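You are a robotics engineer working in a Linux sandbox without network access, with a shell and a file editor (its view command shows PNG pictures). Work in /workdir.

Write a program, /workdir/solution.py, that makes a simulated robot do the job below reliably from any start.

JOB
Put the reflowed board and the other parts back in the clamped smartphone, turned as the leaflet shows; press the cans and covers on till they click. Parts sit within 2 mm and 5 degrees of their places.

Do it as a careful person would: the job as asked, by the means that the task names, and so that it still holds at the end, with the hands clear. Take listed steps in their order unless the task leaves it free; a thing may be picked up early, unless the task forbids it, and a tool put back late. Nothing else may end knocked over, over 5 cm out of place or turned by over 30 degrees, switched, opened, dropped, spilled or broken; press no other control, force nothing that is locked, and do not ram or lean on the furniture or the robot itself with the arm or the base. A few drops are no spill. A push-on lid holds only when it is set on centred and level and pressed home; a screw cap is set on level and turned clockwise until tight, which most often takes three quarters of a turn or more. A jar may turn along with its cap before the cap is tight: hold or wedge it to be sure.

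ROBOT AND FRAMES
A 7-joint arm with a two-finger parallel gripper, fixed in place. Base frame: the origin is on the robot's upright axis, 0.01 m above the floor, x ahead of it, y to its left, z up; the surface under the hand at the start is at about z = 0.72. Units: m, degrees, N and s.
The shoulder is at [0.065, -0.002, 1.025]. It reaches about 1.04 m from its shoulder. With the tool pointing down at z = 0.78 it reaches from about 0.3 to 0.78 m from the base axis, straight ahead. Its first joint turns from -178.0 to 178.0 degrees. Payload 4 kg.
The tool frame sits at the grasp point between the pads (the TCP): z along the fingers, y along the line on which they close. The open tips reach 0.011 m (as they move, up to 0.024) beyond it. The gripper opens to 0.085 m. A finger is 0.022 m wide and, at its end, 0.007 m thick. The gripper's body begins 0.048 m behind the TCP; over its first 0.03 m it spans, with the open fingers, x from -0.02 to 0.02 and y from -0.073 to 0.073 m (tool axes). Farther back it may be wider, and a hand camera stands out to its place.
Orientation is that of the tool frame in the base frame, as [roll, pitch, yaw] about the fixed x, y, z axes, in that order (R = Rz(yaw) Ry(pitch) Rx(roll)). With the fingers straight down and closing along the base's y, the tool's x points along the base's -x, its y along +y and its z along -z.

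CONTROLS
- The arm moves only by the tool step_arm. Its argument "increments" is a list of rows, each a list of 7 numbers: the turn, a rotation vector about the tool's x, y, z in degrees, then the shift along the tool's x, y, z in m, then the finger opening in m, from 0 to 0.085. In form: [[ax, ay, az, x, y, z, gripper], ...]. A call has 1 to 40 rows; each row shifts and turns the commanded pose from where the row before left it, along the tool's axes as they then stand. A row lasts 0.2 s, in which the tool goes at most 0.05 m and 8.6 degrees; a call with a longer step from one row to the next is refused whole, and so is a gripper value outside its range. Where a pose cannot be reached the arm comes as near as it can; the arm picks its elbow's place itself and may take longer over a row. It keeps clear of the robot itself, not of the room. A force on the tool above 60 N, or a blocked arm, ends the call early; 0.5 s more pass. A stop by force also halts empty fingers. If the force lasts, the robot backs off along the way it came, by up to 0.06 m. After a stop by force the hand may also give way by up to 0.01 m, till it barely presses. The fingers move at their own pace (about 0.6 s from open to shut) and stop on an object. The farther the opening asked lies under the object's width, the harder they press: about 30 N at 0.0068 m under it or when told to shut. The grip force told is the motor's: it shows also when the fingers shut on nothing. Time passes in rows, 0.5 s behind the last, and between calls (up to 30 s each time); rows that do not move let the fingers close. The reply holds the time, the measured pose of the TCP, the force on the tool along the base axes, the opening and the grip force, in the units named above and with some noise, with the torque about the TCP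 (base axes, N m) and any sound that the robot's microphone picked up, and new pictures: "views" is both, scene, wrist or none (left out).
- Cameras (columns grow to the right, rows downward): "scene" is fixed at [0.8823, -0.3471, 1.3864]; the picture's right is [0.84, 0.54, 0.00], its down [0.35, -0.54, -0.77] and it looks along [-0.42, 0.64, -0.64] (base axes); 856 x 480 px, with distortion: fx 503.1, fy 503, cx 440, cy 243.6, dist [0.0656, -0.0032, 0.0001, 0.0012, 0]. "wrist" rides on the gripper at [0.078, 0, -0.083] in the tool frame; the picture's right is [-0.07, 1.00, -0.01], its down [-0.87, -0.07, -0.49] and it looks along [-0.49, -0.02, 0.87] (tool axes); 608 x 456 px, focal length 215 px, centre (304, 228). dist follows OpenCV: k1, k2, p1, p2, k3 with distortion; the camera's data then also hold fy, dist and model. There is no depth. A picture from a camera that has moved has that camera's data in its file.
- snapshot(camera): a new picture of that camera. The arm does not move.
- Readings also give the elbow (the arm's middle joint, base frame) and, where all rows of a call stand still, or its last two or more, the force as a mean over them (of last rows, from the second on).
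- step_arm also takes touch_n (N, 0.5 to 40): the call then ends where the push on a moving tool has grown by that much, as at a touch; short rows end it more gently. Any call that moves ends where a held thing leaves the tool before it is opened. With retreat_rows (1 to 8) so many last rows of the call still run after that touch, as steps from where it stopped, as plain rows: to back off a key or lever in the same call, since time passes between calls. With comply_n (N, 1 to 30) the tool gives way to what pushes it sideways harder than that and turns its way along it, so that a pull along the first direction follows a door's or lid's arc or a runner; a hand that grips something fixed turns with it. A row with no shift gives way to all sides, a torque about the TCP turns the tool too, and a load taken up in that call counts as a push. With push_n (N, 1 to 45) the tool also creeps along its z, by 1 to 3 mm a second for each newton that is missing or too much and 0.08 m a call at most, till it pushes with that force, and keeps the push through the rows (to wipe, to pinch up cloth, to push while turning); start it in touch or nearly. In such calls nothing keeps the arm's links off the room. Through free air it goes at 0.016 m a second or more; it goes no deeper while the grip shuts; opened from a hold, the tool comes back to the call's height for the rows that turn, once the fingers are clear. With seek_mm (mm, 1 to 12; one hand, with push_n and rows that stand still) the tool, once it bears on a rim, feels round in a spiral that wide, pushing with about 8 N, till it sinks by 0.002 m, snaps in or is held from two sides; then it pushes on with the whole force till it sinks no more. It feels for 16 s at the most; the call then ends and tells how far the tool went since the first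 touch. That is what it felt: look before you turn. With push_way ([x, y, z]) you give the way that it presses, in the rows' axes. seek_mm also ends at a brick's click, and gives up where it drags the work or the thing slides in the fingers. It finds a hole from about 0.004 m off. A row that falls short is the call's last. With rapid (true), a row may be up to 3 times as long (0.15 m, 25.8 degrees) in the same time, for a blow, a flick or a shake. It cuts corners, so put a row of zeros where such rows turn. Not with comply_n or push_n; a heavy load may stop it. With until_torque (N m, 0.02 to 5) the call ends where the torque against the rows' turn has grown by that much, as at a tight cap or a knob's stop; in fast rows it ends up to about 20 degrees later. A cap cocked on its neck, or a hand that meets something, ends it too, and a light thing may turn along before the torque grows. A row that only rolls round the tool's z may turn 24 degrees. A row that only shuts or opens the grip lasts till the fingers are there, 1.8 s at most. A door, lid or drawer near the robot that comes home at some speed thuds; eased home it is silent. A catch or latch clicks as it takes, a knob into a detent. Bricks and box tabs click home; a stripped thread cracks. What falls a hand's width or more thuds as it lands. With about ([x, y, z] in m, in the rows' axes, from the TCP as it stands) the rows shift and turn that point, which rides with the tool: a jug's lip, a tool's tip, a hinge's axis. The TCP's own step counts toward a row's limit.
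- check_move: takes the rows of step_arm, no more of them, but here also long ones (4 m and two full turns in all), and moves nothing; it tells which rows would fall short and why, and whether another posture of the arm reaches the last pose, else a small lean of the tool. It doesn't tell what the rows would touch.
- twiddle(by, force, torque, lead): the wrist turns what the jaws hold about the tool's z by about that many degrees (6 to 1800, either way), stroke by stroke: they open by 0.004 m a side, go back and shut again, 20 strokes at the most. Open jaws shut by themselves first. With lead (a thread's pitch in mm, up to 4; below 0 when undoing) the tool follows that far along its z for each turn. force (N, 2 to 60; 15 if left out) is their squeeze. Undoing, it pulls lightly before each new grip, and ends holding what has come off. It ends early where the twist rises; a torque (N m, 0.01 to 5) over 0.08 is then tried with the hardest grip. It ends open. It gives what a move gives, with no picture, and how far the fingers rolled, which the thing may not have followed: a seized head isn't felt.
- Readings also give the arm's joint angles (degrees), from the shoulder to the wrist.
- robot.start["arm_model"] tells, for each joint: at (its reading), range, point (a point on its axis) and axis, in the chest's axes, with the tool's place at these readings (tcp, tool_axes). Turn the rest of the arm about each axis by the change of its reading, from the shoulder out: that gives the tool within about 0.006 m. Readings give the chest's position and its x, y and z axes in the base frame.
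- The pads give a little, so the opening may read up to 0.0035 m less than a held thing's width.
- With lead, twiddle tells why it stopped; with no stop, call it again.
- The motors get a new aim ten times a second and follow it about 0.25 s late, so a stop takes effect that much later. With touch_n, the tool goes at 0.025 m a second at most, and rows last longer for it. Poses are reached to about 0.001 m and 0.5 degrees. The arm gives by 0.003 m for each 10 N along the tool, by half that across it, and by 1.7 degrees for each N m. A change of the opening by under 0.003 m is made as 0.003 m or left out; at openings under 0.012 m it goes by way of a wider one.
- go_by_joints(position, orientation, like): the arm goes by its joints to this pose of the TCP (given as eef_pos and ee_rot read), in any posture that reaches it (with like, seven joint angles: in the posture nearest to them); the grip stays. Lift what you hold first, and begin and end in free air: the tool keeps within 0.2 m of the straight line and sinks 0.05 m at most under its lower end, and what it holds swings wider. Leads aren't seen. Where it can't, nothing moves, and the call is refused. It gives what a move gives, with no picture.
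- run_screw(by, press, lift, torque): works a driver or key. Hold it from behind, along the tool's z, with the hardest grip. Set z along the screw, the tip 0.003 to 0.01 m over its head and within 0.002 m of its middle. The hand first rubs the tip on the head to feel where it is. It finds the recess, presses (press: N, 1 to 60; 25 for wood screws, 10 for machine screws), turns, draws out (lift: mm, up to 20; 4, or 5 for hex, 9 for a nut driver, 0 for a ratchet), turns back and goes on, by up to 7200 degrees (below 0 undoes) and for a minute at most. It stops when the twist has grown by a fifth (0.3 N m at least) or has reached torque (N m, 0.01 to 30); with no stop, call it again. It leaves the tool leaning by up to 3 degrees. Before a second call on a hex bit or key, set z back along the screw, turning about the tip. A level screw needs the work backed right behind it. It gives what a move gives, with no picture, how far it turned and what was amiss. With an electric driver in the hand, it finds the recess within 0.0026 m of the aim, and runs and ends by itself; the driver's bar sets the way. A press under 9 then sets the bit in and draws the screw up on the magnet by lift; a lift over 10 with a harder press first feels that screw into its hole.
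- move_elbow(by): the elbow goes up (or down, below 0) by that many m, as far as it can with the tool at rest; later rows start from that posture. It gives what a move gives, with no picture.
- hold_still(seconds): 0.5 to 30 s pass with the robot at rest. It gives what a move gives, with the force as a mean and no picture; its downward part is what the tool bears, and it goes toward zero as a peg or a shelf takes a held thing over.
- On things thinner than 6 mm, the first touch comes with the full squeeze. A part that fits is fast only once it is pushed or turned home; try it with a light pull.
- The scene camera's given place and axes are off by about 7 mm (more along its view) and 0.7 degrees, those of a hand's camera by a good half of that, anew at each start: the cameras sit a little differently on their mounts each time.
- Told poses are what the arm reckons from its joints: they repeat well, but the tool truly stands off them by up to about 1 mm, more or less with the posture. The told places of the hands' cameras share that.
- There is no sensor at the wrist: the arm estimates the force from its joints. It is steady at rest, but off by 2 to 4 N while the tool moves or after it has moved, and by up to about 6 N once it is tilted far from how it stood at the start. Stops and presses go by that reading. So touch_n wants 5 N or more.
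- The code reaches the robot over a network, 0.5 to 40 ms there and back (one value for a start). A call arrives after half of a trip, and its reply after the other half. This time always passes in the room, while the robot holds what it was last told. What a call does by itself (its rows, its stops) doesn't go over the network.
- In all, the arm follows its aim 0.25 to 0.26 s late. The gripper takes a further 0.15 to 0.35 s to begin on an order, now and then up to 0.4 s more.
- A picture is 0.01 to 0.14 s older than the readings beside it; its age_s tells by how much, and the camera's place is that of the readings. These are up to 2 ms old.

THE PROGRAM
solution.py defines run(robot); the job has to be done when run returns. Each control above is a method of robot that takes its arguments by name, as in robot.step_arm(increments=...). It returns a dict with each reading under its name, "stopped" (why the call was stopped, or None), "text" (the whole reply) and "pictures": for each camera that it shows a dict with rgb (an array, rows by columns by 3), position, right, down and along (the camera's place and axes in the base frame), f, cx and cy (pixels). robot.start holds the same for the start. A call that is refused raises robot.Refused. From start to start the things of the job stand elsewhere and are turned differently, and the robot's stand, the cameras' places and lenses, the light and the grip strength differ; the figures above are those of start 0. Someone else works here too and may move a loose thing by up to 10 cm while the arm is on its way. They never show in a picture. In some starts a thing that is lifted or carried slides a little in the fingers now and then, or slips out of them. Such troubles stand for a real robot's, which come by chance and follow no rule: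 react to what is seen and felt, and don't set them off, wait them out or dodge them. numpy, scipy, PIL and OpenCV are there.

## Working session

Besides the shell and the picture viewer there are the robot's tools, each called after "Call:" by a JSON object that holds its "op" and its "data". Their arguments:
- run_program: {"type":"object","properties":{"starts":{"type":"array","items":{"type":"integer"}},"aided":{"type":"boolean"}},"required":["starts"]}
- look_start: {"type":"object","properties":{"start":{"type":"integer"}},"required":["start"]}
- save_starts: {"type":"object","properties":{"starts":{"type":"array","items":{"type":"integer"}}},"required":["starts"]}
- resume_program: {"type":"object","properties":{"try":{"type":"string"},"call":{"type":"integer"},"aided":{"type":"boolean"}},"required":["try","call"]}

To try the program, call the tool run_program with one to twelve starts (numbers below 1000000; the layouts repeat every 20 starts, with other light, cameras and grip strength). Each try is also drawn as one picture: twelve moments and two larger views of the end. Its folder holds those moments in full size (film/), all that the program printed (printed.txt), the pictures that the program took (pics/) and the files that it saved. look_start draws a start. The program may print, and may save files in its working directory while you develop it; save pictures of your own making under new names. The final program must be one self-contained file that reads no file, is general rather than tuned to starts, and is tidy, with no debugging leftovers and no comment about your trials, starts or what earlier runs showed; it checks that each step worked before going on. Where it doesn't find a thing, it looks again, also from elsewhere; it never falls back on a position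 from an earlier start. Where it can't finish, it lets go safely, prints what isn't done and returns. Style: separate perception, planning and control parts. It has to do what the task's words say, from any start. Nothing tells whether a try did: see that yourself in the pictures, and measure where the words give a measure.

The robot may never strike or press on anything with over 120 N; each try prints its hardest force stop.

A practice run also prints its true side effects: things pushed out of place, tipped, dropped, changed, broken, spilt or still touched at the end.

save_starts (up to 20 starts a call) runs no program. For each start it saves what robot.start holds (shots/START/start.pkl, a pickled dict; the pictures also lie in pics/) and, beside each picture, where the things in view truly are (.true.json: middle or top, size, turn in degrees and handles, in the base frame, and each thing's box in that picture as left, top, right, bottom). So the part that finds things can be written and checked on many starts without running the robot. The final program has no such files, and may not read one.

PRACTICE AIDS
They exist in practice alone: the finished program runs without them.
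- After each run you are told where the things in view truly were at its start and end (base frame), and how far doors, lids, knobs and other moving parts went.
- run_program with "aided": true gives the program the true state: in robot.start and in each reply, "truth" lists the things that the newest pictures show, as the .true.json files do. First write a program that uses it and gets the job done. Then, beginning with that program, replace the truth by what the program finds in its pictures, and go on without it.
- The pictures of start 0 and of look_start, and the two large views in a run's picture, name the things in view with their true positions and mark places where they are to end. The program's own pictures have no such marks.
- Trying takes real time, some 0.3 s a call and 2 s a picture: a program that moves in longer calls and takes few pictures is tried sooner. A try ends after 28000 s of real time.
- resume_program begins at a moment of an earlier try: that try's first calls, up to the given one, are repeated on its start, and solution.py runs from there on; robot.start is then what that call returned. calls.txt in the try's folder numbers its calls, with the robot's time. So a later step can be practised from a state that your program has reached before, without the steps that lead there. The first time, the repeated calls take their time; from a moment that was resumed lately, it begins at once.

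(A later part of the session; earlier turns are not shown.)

```bash
cd /workdir && ls -la . src dev runs runs/008_start11 | head -200
```

```text
.:
total 56
drwxr-xr-x  9 agent agent  4096 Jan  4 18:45 .
drwxr-xr-x 22 root  root   4096 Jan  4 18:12 ..
-rw-r--r--  1 agent agent     0 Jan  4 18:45 calls_log.txt
drwxr-xr-x  2 agent agent  4096 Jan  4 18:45 dev
drwxr-xr-x  2 agent agent  4096 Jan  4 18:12 pics
drwxr-xr-x  9 agent agent  4096 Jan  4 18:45 runs
drwxr-xr-x 22 agent agent  4096 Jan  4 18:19 shots
-rw-r--r--  1 agent agent 13323 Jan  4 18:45 solution.py
drwxr-xr-x  2 agent agent  4096 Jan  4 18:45 src
drwxr-xr-x  3 agent agent  4096 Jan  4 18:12 start0
drwxr-xr-x  2 agent agent  4096 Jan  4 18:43 tmp

dev:
total 32
drwxr-xr-x 2 agent agent 4096 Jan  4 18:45 .
drwxr-xr-x 9 agent agent 4096 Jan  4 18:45 ..
-rw-r--r-- 1 agent agent 4171 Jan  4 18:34 ba0.py
-rw-r--r-- 1 agent agent 3007 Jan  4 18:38 base.py
-rw-r--r-- 1 agent agent  884 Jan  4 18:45 dbg.py
-rw-r--r-- 1 agent agent 3290 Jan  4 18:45 exp1.py
-rw-r--r-- 1 agent agent 2092 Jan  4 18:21 vis.py

runs:
total 36
drwxr-xr-x 9 agent agent 4096 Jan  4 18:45 .
drwxr-xr-x 9 agent agent 4096 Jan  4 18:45 ..
drwxr-xr-x 3 agent agent 4096 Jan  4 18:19 002_start1
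drwxr-xr-x 4 agent agent 4096 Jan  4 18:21 003_start1
drwxr-xr-x 4 agent agent 4096 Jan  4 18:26 004_start1
drwxr-xr-x 4 agent agent 4096 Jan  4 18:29 005_start1
drwxr-xr-x 4 agent agent 4096 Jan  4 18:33 006_start1
drwxr-xr-x 4 agent agent 4096 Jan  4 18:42 007_start11
drwxr-xr-x 4 agent agent 4096 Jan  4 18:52 008_start11

runs/008_start11:
total 92864
drwxr-xr-x 4 agent agent    4096 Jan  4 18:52 .
drwxr-xr-x 9 agent agent    4096 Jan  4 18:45 ..
-rw-r--r-- 1 agent agent  835449 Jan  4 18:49 audio_jack_-150.pkl
-rw-r--r-- 1 agent agent  835324 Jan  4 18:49 audio_jack_-30.pkl
-rw-r--r-- 1 agent agent  835448 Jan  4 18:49 audio_jack_-90.pkl
-rw-r--r-- 1 agent agent  835452 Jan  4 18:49 audio_jack_110.pkl
-rw-r--r-- 1 agent agent  835452 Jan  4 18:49 audio_jack_40.pkl
-rw-r--r-- 1 agent agent  835708 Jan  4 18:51 back_cover_-150.pkl
-rw-r--r-- 1 agent agent  835079 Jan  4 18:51 back_cover_-30.pkl
-rw-r--r-- 1 agent agent  835448 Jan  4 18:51 back_cover_-90.pkl
-rw-r--r-- 1 agent agent  835701 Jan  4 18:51 back_cover_110.pkl
-rw-r--r-- 1 agent agent  835204 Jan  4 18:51 back_cover_40.pkl
-rw-r--r-- 1 agent agent  835335 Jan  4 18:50 board_cover_-150.pkl
-rw-r--r-- 1 agent agent  835327 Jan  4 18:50 board_cover_-30.pkl
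-rw-r--r-- 1 agent agent  835330 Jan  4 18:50 board_cover_-90.pkl
-rw-r--r-- 1 agent agent  835449 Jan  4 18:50 board_cover_110.pkl
-rw-r--r-- 1 agent agent  835329 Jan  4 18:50 board_cover_40.pkl
-rw-r--r-- 1 agent agent   12152 Jan  1  1970 calls.txt
-rw-r--r-- 1 agent agent   73746 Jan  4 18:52 calls_log.txt
-rw-r--r-- 1 agent agent  835335 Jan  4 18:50 card_tray_-150.pkl
-rw-r--r-- 1 agent agent  835330 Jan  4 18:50 card_tray_-30.pkl
-rw-r--r-- 1 agent agent  835327 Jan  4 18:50 card_tray_-90.pkl
-rw-r--r-- 1 agent agent  835325 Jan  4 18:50 card_tray_110.pkl
-rw-r--r-- 1 agent agent  835324 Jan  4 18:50 card_tray_40.pkl
-rw-r--r-- 1 agent agent  835450 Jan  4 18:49 coin_motor_-150.pkl
-rw-r--r-- 1 agent agent  835446 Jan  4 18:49 coin_motor_-30.pkl
-rw-r--r-- 1 agent agent  835443 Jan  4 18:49 coin_motor_-90.pkl
-rw-r--r-- 1 agent agent  835447 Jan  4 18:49 coin_motor_110.pkl
-rw-r--r-- 1 agent agent  835449 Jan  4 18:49 coin_motor_40.pkl
-rw-r--r-- 1 agent agent  835332 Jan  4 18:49 earpiece_-150.pkl
-rw-r--r-- 1 agent agent  835443 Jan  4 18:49 earpiece_-30.pkl
-rw-r--r-- 1 agent agent  835448 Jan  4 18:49 earpiece_-90.pkl
-rw-r--r-- 1 agent agent  835447 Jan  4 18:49 earpiece_110.pkl
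-rw-r--r-- 1 agent agent  835448 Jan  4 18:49 earpiece_40.pkl
drwxr-xr-x 2 agent agent    4096 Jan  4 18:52 film
-rw-r--r-- 1 agent agent 1354872 Jan  1  1970 film.png
-rw-r--r-- 1 agent agent  835207 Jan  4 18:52 fing0.pkl
-rw-r--r-- 1 agent agent  835207 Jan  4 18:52 fing12.pkl
-rw-r--r-- 1 agent agent  835209 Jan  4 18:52 fing18.pkl
-rw-r--r-- 1 agent agent  835209 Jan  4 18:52 fing27.pkl
-rw-r--r-- 1 agent agent  835206 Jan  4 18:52 fing36.pkl
-rw-r--r-- 1 agent agent  835206 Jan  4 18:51 fing45.pkl
-rw-r--r-- 1 agent agent  835208 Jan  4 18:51 fing54.pkl
-rw-r--r-- 1 agent agent  835211 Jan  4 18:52 fing6.pkl
-rw-r--r-- 1 agent agent  835209 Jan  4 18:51 fing60.pkl
-rw-r--r-- 1 agent agent  835205 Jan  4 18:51 fing66.pkl
-rw-r--r-- 1 agent agent  835207 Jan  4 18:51 fing72.pkl
-rw-r--r-- 1 agent agent  835205 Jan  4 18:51 fing78.pkl
-rw-r--r-- 1 agent agent  835205 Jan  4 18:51 fing85.pkl
-rw-r--r-- 1 agent agent  835456 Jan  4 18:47 large_shield_can_-150.pkl
-rw-r--r-- 1 agent agent  835444 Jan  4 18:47 large_shield_can_-30.pkl
-rw-r--r-- 1 agent agent  835444 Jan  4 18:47 large_shield_can_-90.pkl
-rw-r--r-- 1 agent agent  835330 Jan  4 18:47 large_shield_can_110.pkl
-rw-r--r-- 1 agent agent  835449 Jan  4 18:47 large_shield_can_40.pkl
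-rw-r--r-- 1 agent agent  835448 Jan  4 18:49 loudspeaker_-150.pkl
-rw-r--r-- 1 agent agent  835201 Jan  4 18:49 loudspeaker_-30.pkl
-rw-r--r-- 1 agent agent  835446 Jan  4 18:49 loudspeaker_-90.pkl
-rw-r--r-- 1 agent agent  835449 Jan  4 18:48 loudspeaker_110.pkl
-rw-r--r-- 1 agent agent  835455 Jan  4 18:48 loudspeaker_40.pkl
-rw-r--r-- 1 agent agent  835452 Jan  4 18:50 lower_cover_-150.pkl
-rw-r--r-- 1 agent agent  835201 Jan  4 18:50 lower_cover_-30.pkl
-rw-r--r-- 1 agent agent  835327 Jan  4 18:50 lower_cover_-90.pkl
-rw-r--r-- 1 agent agent  835451 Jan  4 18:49 lower_cover_110.pkl
-rw-r--r-- 1 agent agent  835444 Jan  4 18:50 lower_cover_40.pkl
-rw-r--r-- 1 agent agent  835451 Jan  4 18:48 macro_camera_-150.pkl
-rw-r--r-- 1 agent agent  835445 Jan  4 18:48 macro_camera_-30.pkl
-rw-r--r-- 1 agent agent  835447 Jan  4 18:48 macro_camera_-90.pkl
-rw-r--r-- 1 agent agent  835448 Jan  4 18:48 macro_camera_110.pkl
-rw-r--r-- 1 agent agent  835448 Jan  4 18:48 macro_camera_40.pkl
-rw-r--r-- 1 agent agent  835452 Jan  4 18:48 main_camera_-150.pkl
-rw-r--r-- 1 agent agent  835452 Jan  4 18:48 main_camera_-30.pkl
-rw-r--r-- 1 agent agent  835452 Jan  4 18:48 main_camera_-90.pkl
-rw-r--r-- 1 agent agent  835330 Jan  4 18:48 main_camera_110.pkl
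-rw-r--r-- 1 agent agent  835451 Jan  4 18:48 main_camera_40.pkl
-rw-r--r-- 1 agent agent  835447 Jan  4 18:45 over.pkl
-rw-r--r-- 1 agent agent  835448 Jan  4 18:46 ph_c-150.pkl
-rw-r--r-- 1 agent agent  835450 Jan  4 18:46 ph_c-30.pkl
-rw-r--r-- 1 agent agent  835447 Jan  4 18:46 ph_c-90.pkl
-rw-r--r-- 1 agent agent  835330 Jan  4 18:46 ph_c150.pkl
-rw-r--r-- 1 agent agent  835328 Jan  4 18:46 ph_c30.pkl
-rw-r--r-- 1 agent agent  835324 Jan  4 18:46 ph_c90.pkl
-rw-r--r-- 1 agent agent  835447 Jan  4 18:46 ph_t-90.pkl
-rw-r--r-- 1 agent agent  835445 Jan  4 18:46 ph_t0.pkl
-rw-r--r-- 1 agent agent  835329 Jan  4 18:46 ph_t150.pkl
-rw-r--r-- 1 agent agent  835328 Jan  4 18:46 ph_t90.pkl
-rw-r--r-- 1 agent agent  835204 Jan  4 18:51 phone_battery_-150.pkl
-rw-r--r-- 1 agent agent  835449 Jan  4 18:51 phone_battery_-30.pkl
-rw-r--r-- 1 agent agent  835331 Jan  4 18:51 phone_battery_-90.pkl
-rw-r--r-- 1 agent agent  835448 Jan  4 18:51 phone_battery_110.pkl
-rw-r--r-- 1 agent agent  835196 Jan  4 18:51 phone_battery_40.pkl
drwxr-xr-x 2 agent agent   12288 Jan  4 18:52 pics
-rw-r--r-- 1 agent agent  835451 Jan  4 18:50 port_board_-150.pkl
-rw-r--r-- 1 agent agent  835080 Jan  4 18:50 port_board_-30.pkl
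-rw-r--r-- 1 agent agent  835324 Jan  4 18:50 port_board_-90.pkl
-rw-r--r-- 1 agent agent  835453 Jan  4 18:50 port_board_110.pkl
-rw-r--r-- 1 agent agent  835205 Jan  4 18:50 port_board_40.pkl
-rw-r--r-- 1 agent agent    5318 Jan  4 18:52 printed.txt
-rw-r--r-- 1 agent agent  835453 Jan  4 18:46 reflowed_main_board_-150.pkl
-rw-r--r-- 1 agent agent  835448 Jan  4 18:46 reflowed_main_board_-30.pkl
-rw-r--r-- 1 agent agent  835449 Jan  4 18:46 reflowed_main_board_-90.pkl
-rw-r--r-- 1 agent agent  835331 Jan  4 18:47 reflowed_main_board_110.pkl
-rw-r--r-- 1 agent agent  835326 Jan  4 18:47 reflowed_main_board_40.pkl
-rw-r--r-- 1 agent agent  835451 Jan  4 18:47 selfie_camera_-150.pkl
-rw-r--r-- 1 agent agent  835448 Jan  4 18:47 selfie_camera_-30.pkl
-rw-r--r-- 1 agent agent  835449 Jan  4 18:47 selfie_camera_-90.pkl
-rw-r--r-- 1 agent agent  835454 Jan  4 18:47 selfie_camera_110.pkl
-rw-r--r-- 1 agent agent  835445 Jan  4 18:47 selfie_camera_40.pkl
-rw-r--r-- 1 agent agent  835454 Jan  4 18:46 slot0.pkl
-rw-r--r-- 1 agent agent  835451 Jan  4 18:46 slot1.pkl
-rw-r--r-- 1 agent agent  835452 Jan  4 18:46 slot2.pkl
-rw-r--r-- 1 agent agent  835329 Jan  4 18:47 small_shield_can_-150.pkl
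-rw-r--r-- 1 agent agent  835445 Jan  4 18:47 small_shield_can_-30.pkl
-rw-r--r-- 1 agent agent  835448 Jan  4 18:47 small_shield_can_-90.pkl
-rw-r--r-- 1 agent agent  835200 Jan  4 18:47 small_shield_can_110.pkl
-rw-r--r-- 1 agent agent  835451 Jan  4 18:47 small_shield_can_40.pkl
-rw-r--r-- 1 agent agent   13323 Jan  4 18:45 solution.py
-rw-r--r-- 1 agent agent  835452 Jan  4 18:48 wide_camera_-150.pkl
-rw-r--r-- 1 agent agent  835440 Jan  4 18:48 wide_camera_-30.pkl
-rw-r--r-- 1 agent agent  835445 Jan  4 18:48 wide_camera_-90.pkl
-rw-r--r-- 1 agent agent  835456 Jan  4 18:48 wide_camera_110.pkl
-rw-r--r-- 1 agent agent  835453 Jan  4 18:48 wide_camera_40.pkl

src:
total 20
drwxr-xr-x 2 agent agent 4096 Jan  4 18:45 .
drwxr-xr-x 9 agent agent 4096 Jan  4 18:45 ..
-rw-r--r-- 1 agent agent 2090 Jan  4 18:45 00_head.py
-rw-r--r-- 1 agent agent 7017 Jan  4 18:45 40_arm.py
```

```bash
cd /workdir && cat src/00_head.py src/40_arm.py dev/dbg.py dev/vis.py dev/ba0.py dev/exp1.py
```

```text
"""Reassemble the clamped smartphone.

Lengths are millimetres and angles degrees; poses are 4 x 4 matrices in the base frame.
The file has four parts: shapes, perception, control and planning.
"""
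import itertools
from dataclasses import dataclass, field

import cv2
import numpy as np
from scipy.optimize import least_squares
from scipy.spatial.transform import Rotation


# =============================================================================================
# Geometry helpers
# =============================================================================================

X, Y, Z = np.eye(3)


def rot(vector):
    return cv2.Rodrigues(np.radians(np.asarray(vector, float)))[0]


def rotvec(matrix):
    return np.degrees(Rotation.from_matrix(matrix[:3, :3]).as_rotvec())


def pose(position=(0, 0, 0), rotation=np.eye(3)):
    T = np.eye(4)
    T[:3, :3], T[:3, 3] = rotation, position
    return T


def shift(x=0.0, y=0.0, z=0.0):
    return pose((x, y, z))


def turn(x=0.0, y=0.0, z=0.0):
    return pose(rotation=rot((x, y, z)))


def inv(T):
    return pose(-T[:3, :3].T @ T[:3, 3], T[:3, :3].T)


def apply(T, points):
    return np.asarray(points, float) @ T[:3, :3].T + T[:3, 3]


def unit(vectors):
    return vectors / (np.linalg.norm(vectors, axis=-1, keepdims=True) + 1e-12)


def norm(vector):
    return float(np.linalg.norm(vector))


def wrap(angle, period=360.0):
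    return (angle + period / 2) % period - period / 2


def bearing(vector):
    return float(np.degrees(np.arctan2(vector[1], vector[0])))


def yaw_of(T):
    return bearing((T[0, 0] + T[1, 1], T[1, 0] - T[0, 1]))


def tilt_of(T):
    return float(np.degrees(np.arccos(np.clip(T[2, 2], -1, 1))))


def between(A, B, share):
    """The pose that share of the way from A to B."""
    return pose(A[:3, 3] + share * (B[:3, 3] - A[:3, 3]), A[:3, :3] @ rot(share * rotvec(inv(A) @ B)))


def hand_down(position, heading):
    """Tool pose with the fingers down and its x axis, the camera's side, toward the heading."""
    return pose(position, rot(Z * heading) @ np.diag([1.0, -1.0, -1.0]))


# =============================================================================================
# Control: the arm
# =============================================================================================

class Trouble(Exception):
    """A step did not work out."""


class Kinematics:
    """The arm's joints, for the posture with the elbow straight up."""

    def __init__(self, start):
        model = start["arm_model"]
        chest = pose(1000 * np.array(start["chest position"]), np.array(start["chest axes"]).T)
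        self.zero = np.array(model["at"])
        self.low, self.high = np.array(model["range"]).T
        self.points = apply(chest, 1000 * np.array(model["point"]))
        self.axes = unit(np.array(model["axis"]) @ chest[:3, :3].T)
        tool_axes = Rotation.from_matrix(np.array(model["tool_axes"]).T).as_matrix()
        self.tool = chest @ pose(1000 * np.array(model["tcp"]), tool_axes)
        self.shoulder = np.append(self.points[0, :2], self.points[1, 2])
        self.upper_arm = norm(self.points[3] - self.points[1])
        self.forearm = norm(self.points[5] - self.points[3])
        self.hand = norm(self.tool[:3, 3] - self.points[5])

    def forward(self, joints):
        """The tool's pose and its Jacobian."""
        T, points, axes = np.eye(4), [], []
        for point, axis, angle in zip(self.points, self.axes, joints - self.zero):
            points.append(apply(T, point))
            axes.append(T[:3, :3] @ axis)
            R = rot(axis * angle)
            T = T @ pose(point - R @ point, R)
        T = T @ self.tool
        return T, np.vstack([np.radians(np.cross(axes, T[:3, 3] - np.array(points))).T, np.array(axes).T])

    def outward(self, position):
        return bearing(position[:2] - self.shoulder[:2])

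    def slack(self, T):
        """How much farther the wrist could still go from the shoulder."""
        return self.upper_arm + self.forearm - norm(apply(T, -self.hand * Z) - self.shoulder)

    def solve(self, T, margin=4.0):
        """Joint angles for a tool pose, or None if it is out of reach."""
        if self.slack(T) < 3:
            return None
        wrist = apply(T, -self.hand * Z) - self.shoulder
        a, b, c = self.upper_arm, self.forearm, norm(wrist)
        bend = np.degrees(np.arccos(np.clip((c * c - a * a - b * b) / (2 * a * b), -1, 1)))
        lift = np.degrees(np.arccos(wrist[2] / c) - np.arccos(np.clip((a * a + c * c - b * b) / (2 * a * c), -1, 1)))
        out = bearing(wrist)
        local = rot(-Y * (lift + bend)) @ rot(-Z * out) @ T[:3, 2]
        joints = np.array([out, lift, 0, bend, -bearing(local), np.degrees(np.arccos(np.clip(local[2], -1, 1))),
                           wrap(bearing(T[:3, 1]) + 90 - out)])
        free = [0, 1, 3, 4, 5, 6]
        for _ in range(30):
            reached, jacobian = self.forward(joints)
            error = np.append(T[:3, 3] - reached[:3, 3], rotvec(T @ inv(reached)))
            if norm(error) < 0.01:
                joints = wrap(joints)
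                return joints if np.all((joints > self.low + margin) & (joints < self.high - margin)) else None
            step = np.linalg.lstsq(jacobian[:, free], error, rcond=None)[0]
            joints[free] += step * min(1.0, 20 / np.abs(step).max())
        return None


class Arm:
    """Moves the tool and keeps track of the pose that it is commanded to."""

    def __init__(self, robot):
        self.robot = robot
        self.kinematics = Kinematics(robot.start)
        self.sounds = []
        self._read(robot.start)
        self.opening = min(85.0, self.gap)
        self._resync()

    def _read(self, reply):
        self.reply = reply
        self.tool = pose(1000 * np.array(reply["eef_pos"]),
                         Rotation.from_euler("xyz", reply["ee_rot"], degrees=True).as_matrix())
        self.joints = np.array(reply["joint angles"])
        self.force = np.array(reply["force"])
        self.gap = 1000 * reply["finger_gap"]
        self.squeeze = reply["grasp_force"]
        self.stopped = reply["stopped"]
        hook(self)  #DBG

    def _resync(self):
        self.aim, self._samples = self.tool.copy(), 1

    def _rows(self, waypoints):
        """Rows through the waypoints, in the robot's own resolution so that the aim stays known."""
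        rows = []
        for waypoint in waypoints:
            step = inv(self.aim) @ waypoint
            angles, offset = np.round(rotvec(step), 1), np.round(step[:3, 3], 1)
            self.aim = self.aim @ pose(offset, rot(angles))
            rows.append([float(v) for v in (*angles, *(offset / 1000), round(self.opening, 1) / 1000)])
        return rows

    def follow(self, waypoints, free=True, **options):
        """One call through the waypoints. In free air the reading also corrects the known aim."""
        origin = self.aim
        self._read(self.robot.step_arm(increments=self._rows(waypoints), **options))
        error = inv(self.aim) @ self.tool
        if self.stopped or free and (norm(error[:3, 3]) > 3 or norm(rotvec(error)) > 2):
            self._resync()
        elif free and norm(self.aim[:3, 3] - origin[:3, 3]) > 1:
            self._samples = min(self._samples + 1, 8 if norm(self.aim[:3, 3] - origin[:3, 3]) < 50 else 3)
            self.aim = between(self.aim, self.tool, 1 / self._samples)

    def line(self, target, pace=25.0, **options):
        """Straight move; pace is the length of a row."""
        step = inv(self.aim) @ target
        count = max(1, int(np.ceil(max(norm(step[:3, 3]) / pace, norm(rotvec(step)) / 6) - 1e-3)))
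        count = min(count, 40)
        self.follow([between(self.aim, target, (i + 1) / count) for i in range(count)], **options)

    def grip(self, opening):
        self.opening = float(np.clip(opening, 0, 85))
        self.follow([self.aim], free=False)

    def swing(self, target):
        """Move by the joints, in legs short enough for the tool to keep its height."""
        joints = self.kinematics.solve(target)
        if joints is None:
            raise Trouble("a pose is out of reach")
        middle = self.kinematics.forward((self.joints + joints) / 2)[0]
        sag = (self.tool[2, 3] + target[2, 3]) / 2 - middle[2, 3]
        if abs(sag) > 8 and self.kinematics.solve(shift(z=sag) @ middle) is not None:
            self.swing(shift(z=sag) @ middle)
            if self.stopped:
                return
        angles = Rotation.from_matrix(target[:3, :3]).as_euler("xyz", degrees=True)
        self._read(self.robot.go_by_joints(position=(target[:3, 3] / 1000).tolist(), orientation=angles.tolist(),
                                           like=joints.tolist()))
        self._resync()
        if not self.stopped and norm(target[:3, 3] - self.tool[:3, 3]) < 3:
            self.aim, self._samples = target.copy(), 3

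    def photograph(self, camera="wrist"):
        """Wait until the arm is at rest and take a picture."""
        self.follow([self.aim], free=False, views=camera)
        return self.reply["pictures"][camera]


import pickle, time
np.set_printoptions(suppress=True, precision=2, linewidth=220)
TRUTH = {}
CALLS = [-1]
_calls = open('calls_log.txt', 'a')
def hook(arm):
    o = arm.reply; CALLS[0] += 1
    for t in o.get('truth') or []: TRUTH[t['name']] = t
    known = ('time', 'eef_pos', 'ee_rot', 'force', 'wrist_torque', 'finger_gap', 'grasp_force', 'joint', 'elbow', 'chest', 'mean force', 'stops so far')
    extra = [l for l in o['text'].split('\n') if not l.startswith(known)]
    print(CALLS[0], o['time'], arm.tool[:3, 3], 'err', arm.tool[:3, 3] - getattr(arm, 'aim', arm.tool)[:3, 3], o['ee_rot'], 'F', o['force'], 'M', o['wrist_torque'], 'gap', round(arm.gap, 1), o['grasp_force'], ' | '.join(extra), file=_calls, flush=True)
def keep(arm, name):
    arm.photograph(); pickle.dump(dict(arm.reply), open(name + '.pkl', 'wb'))
def tpos(n): return 1000 * np.array(TRUTH[n]['centre'])


import numpy as np, cv2, pickle, json
def load(f,cam='wrist'):
    if f.endswith('.pkl'): return pickle.load(open(f,'rb'))['pictures'][cam]
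    d=json.load(open(f.replace('.png','.json')))
    d={k:(np.array(v) if isinstance(v,list) else v) for k,v in d.items()}
    d['rgb']=cv2.imread(f)[...,::-1].copy(); return d
def project(c,P):
    Q=(np.asarray(P,float)-c['position'])@np.array([c['right'],c['down'],c['along']]).T
    x=Q[...,0]/Q[...,2]; y=Q[...,1]/Q[...,2]
    if 'dist' in c:
        k1,k2,p1,p2,k3=c['dist']; r=x*x+y*y; g=1+k1*r+k2*r*r+k3*r**3
        x,y=x*g+2*p1*x*y+p2*(r+2*x*x), y*g+p1*(r+2*y*y)+2*p2*x*y
    return np.stack([c['cx']+c['f']*x,c['cy']+c.get('fy',c['f'])*y],-1)
def ray(c,u,v):
    if 'dist' in c:
        K=np.array([[c['f'],0,c['cx']],[0,c['fy'],c['cy']],[0,0,1]])
        x,y=cv2.undistortPoints(np.array([[[u,v]]],float),K,np.array(c['dist']))[0,0]
    else: x,y=(u-c['cx'])/c['f'],(v-c['cy'])/c['f']
    d=x*c['right']+y*c['down']+c['along']; return d/np.linalg.norm(d)
def onz(c,u,v,z):
    d=ray(c,u,v); return c['position']+d*(z-c['position'][2])/d[2]
def tri(obs):
    A=np.zeros((3,3));b=np.zeros(3)
    for c,u,v in obs:
        d=ray(c,u,v); M=np.eye(3)-np.outer(d,d); A+=M;b+=M@c['position']
    return np.linalg.solve(A,b)
def rect(c,o,ex,ey,w,h,res,off=-0.5):
    xs=(np.arange(int(w/res))+.5)*res-w/2; ys=(np.arange(int(h/res))+.5)*res-h/2
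    P=np.array(o)+xs[None,:,None]*np.array(ex)-ys[:,None,None]*np.array(ey)
    uv=(project(c,P)+off).astype(np.float32)
    return cv2.remap(c['rgb'],uv[...,0],uv[...,1],cv2.INTER_CUBIC)[...,::-1].copy()
def mont(ims, cols, scale=1.0):
    if scale!=1: ims=[cv2.resize(i,None,fx=scale,fy=scale,interpolation=cv2.INTER_AREA if scale<1 else cv2.INTER_CUBIC) for i in ims]
    h=max(i.shape[0] for i in ims); w=max(i.shape[1] for i in ims)
    rows=(len(ims)+cols-1)//cols
    out=np.zeros((rows*h,cols*w,3),np.uint8)
    for k,i in enumerate(ims):
        if i.ndim==2: i=cv2.cvtColor(i,cv2.COLOR_GRAY2BGR)
        out[(k//cols)*h:(k//cols)*h+i.shape[0],(k%cols)*w:(k%cols)*w+i.shape[1]]=i
    return out
import sys; sys.path.insert(0,'dev')
from vis import *
import glob
from scipy.spatial.transform import Rotation as Rot
from scipy.optimize import least_squares
from scipy.ndimage import map_coordinates
PK={'main':(53,160,135,243),'wide':(63,150,260,347),'macro':(71,143,370,442),'selfie':(254,313,131,190),'ear':(365,470,133,188),'board':(184,517,212,491),'batt':(61,504,511,1014),'jack':(48,107,1056,1170),'port':(120,288,1042,1170),'coin':(302,375,1069,1142),'spk':(391,516,1042,1170)}
names=list(PK)
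G0=np.array([[(a-282)/8,(b-282)/8,(654-d)/8,(654-c)/8,1.8] for a,b,c,d in PK.values()])
def run(files,ph0,free_view=0.3,G0=G0):
    V=[load(f) for f in files]
    for c in V:
        c['R']=Rot.from_matrix(np.array([c['right'],c['down'],c['along']]).T).as_matrix(); c['g']=c['rgb'].astype(float)@[0.3,0.5,0.2]; c['p']=c['position']*1000
    nV=len(V)
    x=np.concatenate([np.zeros(6),ph0,[0,0],[0],G0.ravel(),np.zeros(nV*3),[0]])
    def un(x): return x[:6],x[6:12],x[12],x[13:68].reshape(11,5),x[68:-1].reshape(-1,3)
    def proj(x,k,L):
        he,ph,df,G,dv=un(x); c=V[k]
        Rp=Rot.from_euler('zxy',ph[3:],degrees=True).as_matrix()
        W=L@Rp.T+ph[:3]
        R=c['R']@Rot.from_rotvec(np.radians(he[3:])).as_matrix(); p=c['p']+c['R']@he[:3]+dv[k]
        Q=(W-p)@R
        return np.stack([c['cx']-.5+(c['f']+df)*Q[:,0]/Q[:,2],c['cy']-.5+(c['f']+df)*Q[:,1]/Q[:,2]],1),Rp.T@(p-ph[:3])
    def pts(G,S):
        i,e,t,far=S; L=np.zeros((len(i),3)); v=G[i,e]
        L[:,0]=np.where(e<2,v,t); L[:,1]=np.where(e<2,t,v); L[:,2]=-G[i,4]*far; return L
    for it,rng in enumerate([14,8,5,3,2,1.5,1.5]):
        obs=[]
        G=un(x)[3]
        for k,c in enumerate(V):
            _,cp=proj(x,k,np.zeros((1,3)))
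            I=[];E=[];T=[];F=[]
            for i in range(11):
                if it<2 and names[i] not in('board','batt'): continue
                for e in range(4):
                    lo,hi=(G[i,2],G[i,3]) if e<2 else (G[i,0],G[i,1])
                    sg=1 if e%2==0 else -1
                    far=(cp[e//2]-G[i,e])*sg>0
                    for t in np.arange(lo+1.8,hi-1.7,1.0 if hi-lo<25 else 2.5):
                        if names[i]=='batt' and e>=2 and -19<t<-1: continue
                        I.append(i);E.append(e);T.append(t);F.append(far)
            S=[np.array(a) for a in (I,E,T,F)]
            L=pts(G,S); e=S[1]
            tang=np.where((e<2)[:,None],[0,1,0],[1,0,0]); inw=np.where((e<2)[:,None],[1,0,0],[0,1,0])*np.where(e%2==0,1,-1)[:,None]
            u=proj(x,k,L)[0]; tt=proj(x,k,L+0.1*tang)[0]-u; n=np.stack([-tt[:,1],tt[:,0]],1); n/=np.linalg.norm(n,axis=1)[:,None]
            n*=np.sign(((proj(x,k,L+0.1*inw)[0]-u)*n).sum(1))[:,None]
            s=np.arange(-rng-1,rng+1.01,0.25)
            P=u[:,None]+n[:,None]*s[None,:,None]
            pr=map_coordinates(c['g'],[P[...,1],P[...,0]],order=3)
            d=pr[:,4:]-pr[:,:-4]; sd=s[2:-2]
            j=np.clip(d.argmax(1),1,d.shape[1]-2); r=np.arange(len(j))
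            a,b,cc=d[r,j-1],d[r,j],d[r,j+1]
            off=sd[j]+0.25*np.clip(0.5*(a-cc)/(a-2*b+cc-1e-9),-1,1)
            ok=(b>20)&(abs(off)<rng)&(u[:,0]>5)&(u[:,0]<602)&(u[:,1]>5)&(u[:,1]<275)
            obs.append(([a[ok] for a in S],(u+n*off[:,None])[ok],n[ok]))
        def res(x):
            G=un(x)[3]
            out=[((proj(x,k,pts(G,S))[0]-m)*n).sum(1)+x[-1] for k,(S,m,n) in enumerate(obs)]
            w=10 if it<3 else 0.01
            return np.concatenate(out+[(G-G0).ravel()*w,un(x)[4].ravel()*(free_view if it>=3 else 10),x[10:12]*w,[x[12]*10,x[-1]*w]])
        sol=least_squares(res,x,loss='soft_l1',f_scale=0.2 if it>2 else 1,max_nfev=12); x=sol.x
        N=sum(len(o[1]) for o in obs); r=res(x)[:N]
        print(it,N,np.median(abs(r)).round(3),r.std().round(3),x[:13].round(2),x[-1].round(2))
    he,ph,df,G,dv=un(x)
    for n,g in zip(names,G): print(f'{n:7s} c {(g[0]+g[1])/2:7.2f} {(g[2]+g[3])/2:7.2f} size {g[1]-g[0]:6.2f} {g[3]-g[2]:6.2f} depth {g[4]:.2f}')
    for f,d in zip(files,dv): print(f.split('/')[-1],d.round(2),end='; ')
    return x
if __name__=='__main__':
    x=run(sorted(glob.glob('runs/006_start1/ph_*.pkl')),[604,89,763,-92.3]); np.save('tmp/ba1.npy',x)
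def run(robot):
    a=Arm(robot); K=a.kinematics
    P=(tpos('port board')+tpos('card tray'))/2; az=K.outward(P)
    a.swing(hand_down([*P[:2],920],az+100)); print(a.joints)
    a.swing(hand_down([*P[:2],900],az)); print(a.joints); keep(a,'over')
    for row in ([0,0,0.04,0,0,0,0.085],[0,0,0.14,0,0,0,0.085],[0,0,0,0.00004,0,0,0.085],[0,0,0,0.00014,0,0,0.085]):
        T=a.tool; a._read(robot.step_arm(increments=[row]*40)); d=inv(T)@a.tool; print(row,d[:3,3],rotvec(d)); a._resync()
    import_c=pickle.load(open('over.pkl','rb'))['pictures']['wrist']
    rgb=import_c['rgb'].astype(float); m=((rgb[...,0]>2*rgb[...,1])&(rgb[...,0]>2*rgb[...,2])&(rgb[...,0]>60)).astype(np.uint8)
    n,lab,st,ce=cv2.connectedComponentsWithStats(m)
    pts=[]
    for i in range(1,n):
        if st[i,4]<100: continue
        d=import_c['along']+import_c['right']*(ce[i,0]-304)/import_c['f']+import_c['down']*(ce[i,1]-228)/import_c['f']
        pts.append(1000*(import_c['position']+d*(0.748-import_c['position'][2])/d[2])); print(st[i],pts[-1])
    C=PHONE.copy(); ey=rot(Z*PYAW)@X; ex=np.cross(ey,Z)
    def view(name,P,head,ahead,h,tilt=0):
        T=hand_down(P-rot(Z*head)@X*ahead+Z*h,head)@turn(y=-tilt)
        if K.solve(T) is None or K.solve(shift(z=25)@T) is None: print('skip',name); return
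        a.swing(shift(z=25)@T); a.line(T); keep(a,name); a.line(shift(z=25)@T)
    az=K.outward(C)
    for h in (-150,-90,-30,30,90,150): view(f'ph_c{h}',C,az+h,45,25)
    for h in (150,90,0,-90): view(f'ph_t{h}',C+ey*30,az+h,55,28,20)
    view('slot0',C+ey*40+ex*35,bearing(ex),35,33,35); view('slot1',C+ey*40+ex*35,bearing(ex),20,30,45);  view('slot2',C+ey*40+ex*35,bearing(ex)-30,30,33,40)
    ys=[(-150,25,60),(-90,0,60),(-30,15,55),(40,20,45),(110,25,60)]
    for n in ['reflowed main board','large shield can','small shield can','selfie camera','macro camera','wide camera','main camera','loudspeaker','earpiece','coin motor','audio jack','lower cover','port board','card tray','board cover','phone battery','back cover']:
        if n not in TRUTH: print('no',n); continue
        P=tpos(n); az=K.outward(P)
        for dy,tilt,ah in ys: view(n.replace(' ','_')+f'_{dy}',P,az+dy,ah,30 if n in('card tray','board cover','phone battery','reflowed main board','main camera','loudspeaker','port board','back cover') else 24,tilt)
        ys=ys[::-1]
    P=(tpos('port board')+tpos('card tray'))/2-ey*70; P[2]=721; az=K.outward(P); print(P)
    a.swing(hand_down(P+Z*90,az+30))
    for g in (85,78,72,66,60,54,45,36,27,18,12,6,0):
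        tip=np.interp(g,[0,25,40,55,70,85],[24.4,24,22.6,20.2,16.5,11])
        a.line(hand_down(P+Z*40,az+30)); a.grip(g); keep(a,f'fing{g}')
        a.line(hand_down(P+Z*(tip+2),az+30))
        for i in range(6 if g else 10):
            a.line(shift(z=-1)@a.aim,free=False); print(g,round(a.gap,1),a.aim[2,3].round(2),a.tool[2,3].round(2),a.force,a.tool[2,:2]*57.3)
    a.line(hand_down(P+Z*90,az+30)); a.grip(6)
    for nm,Q in (('floor',C-ey*15+ex*10),('top',C-ey*61+ex*10)):
        a.swing(hand_down(Q+Z*60,az+30)); a.line(hand_down(Q+Z*29,az+30))
        for i in range(14):
            a.line(shift(z=-1)@a.aim,free=False); print(nm,a.aim[2,3].round(2),a.tool[:3,3].round(2),a.force)
            if a.force[2]>12: break
        a.line(hand_down(Q+Z*60,az+30))
```

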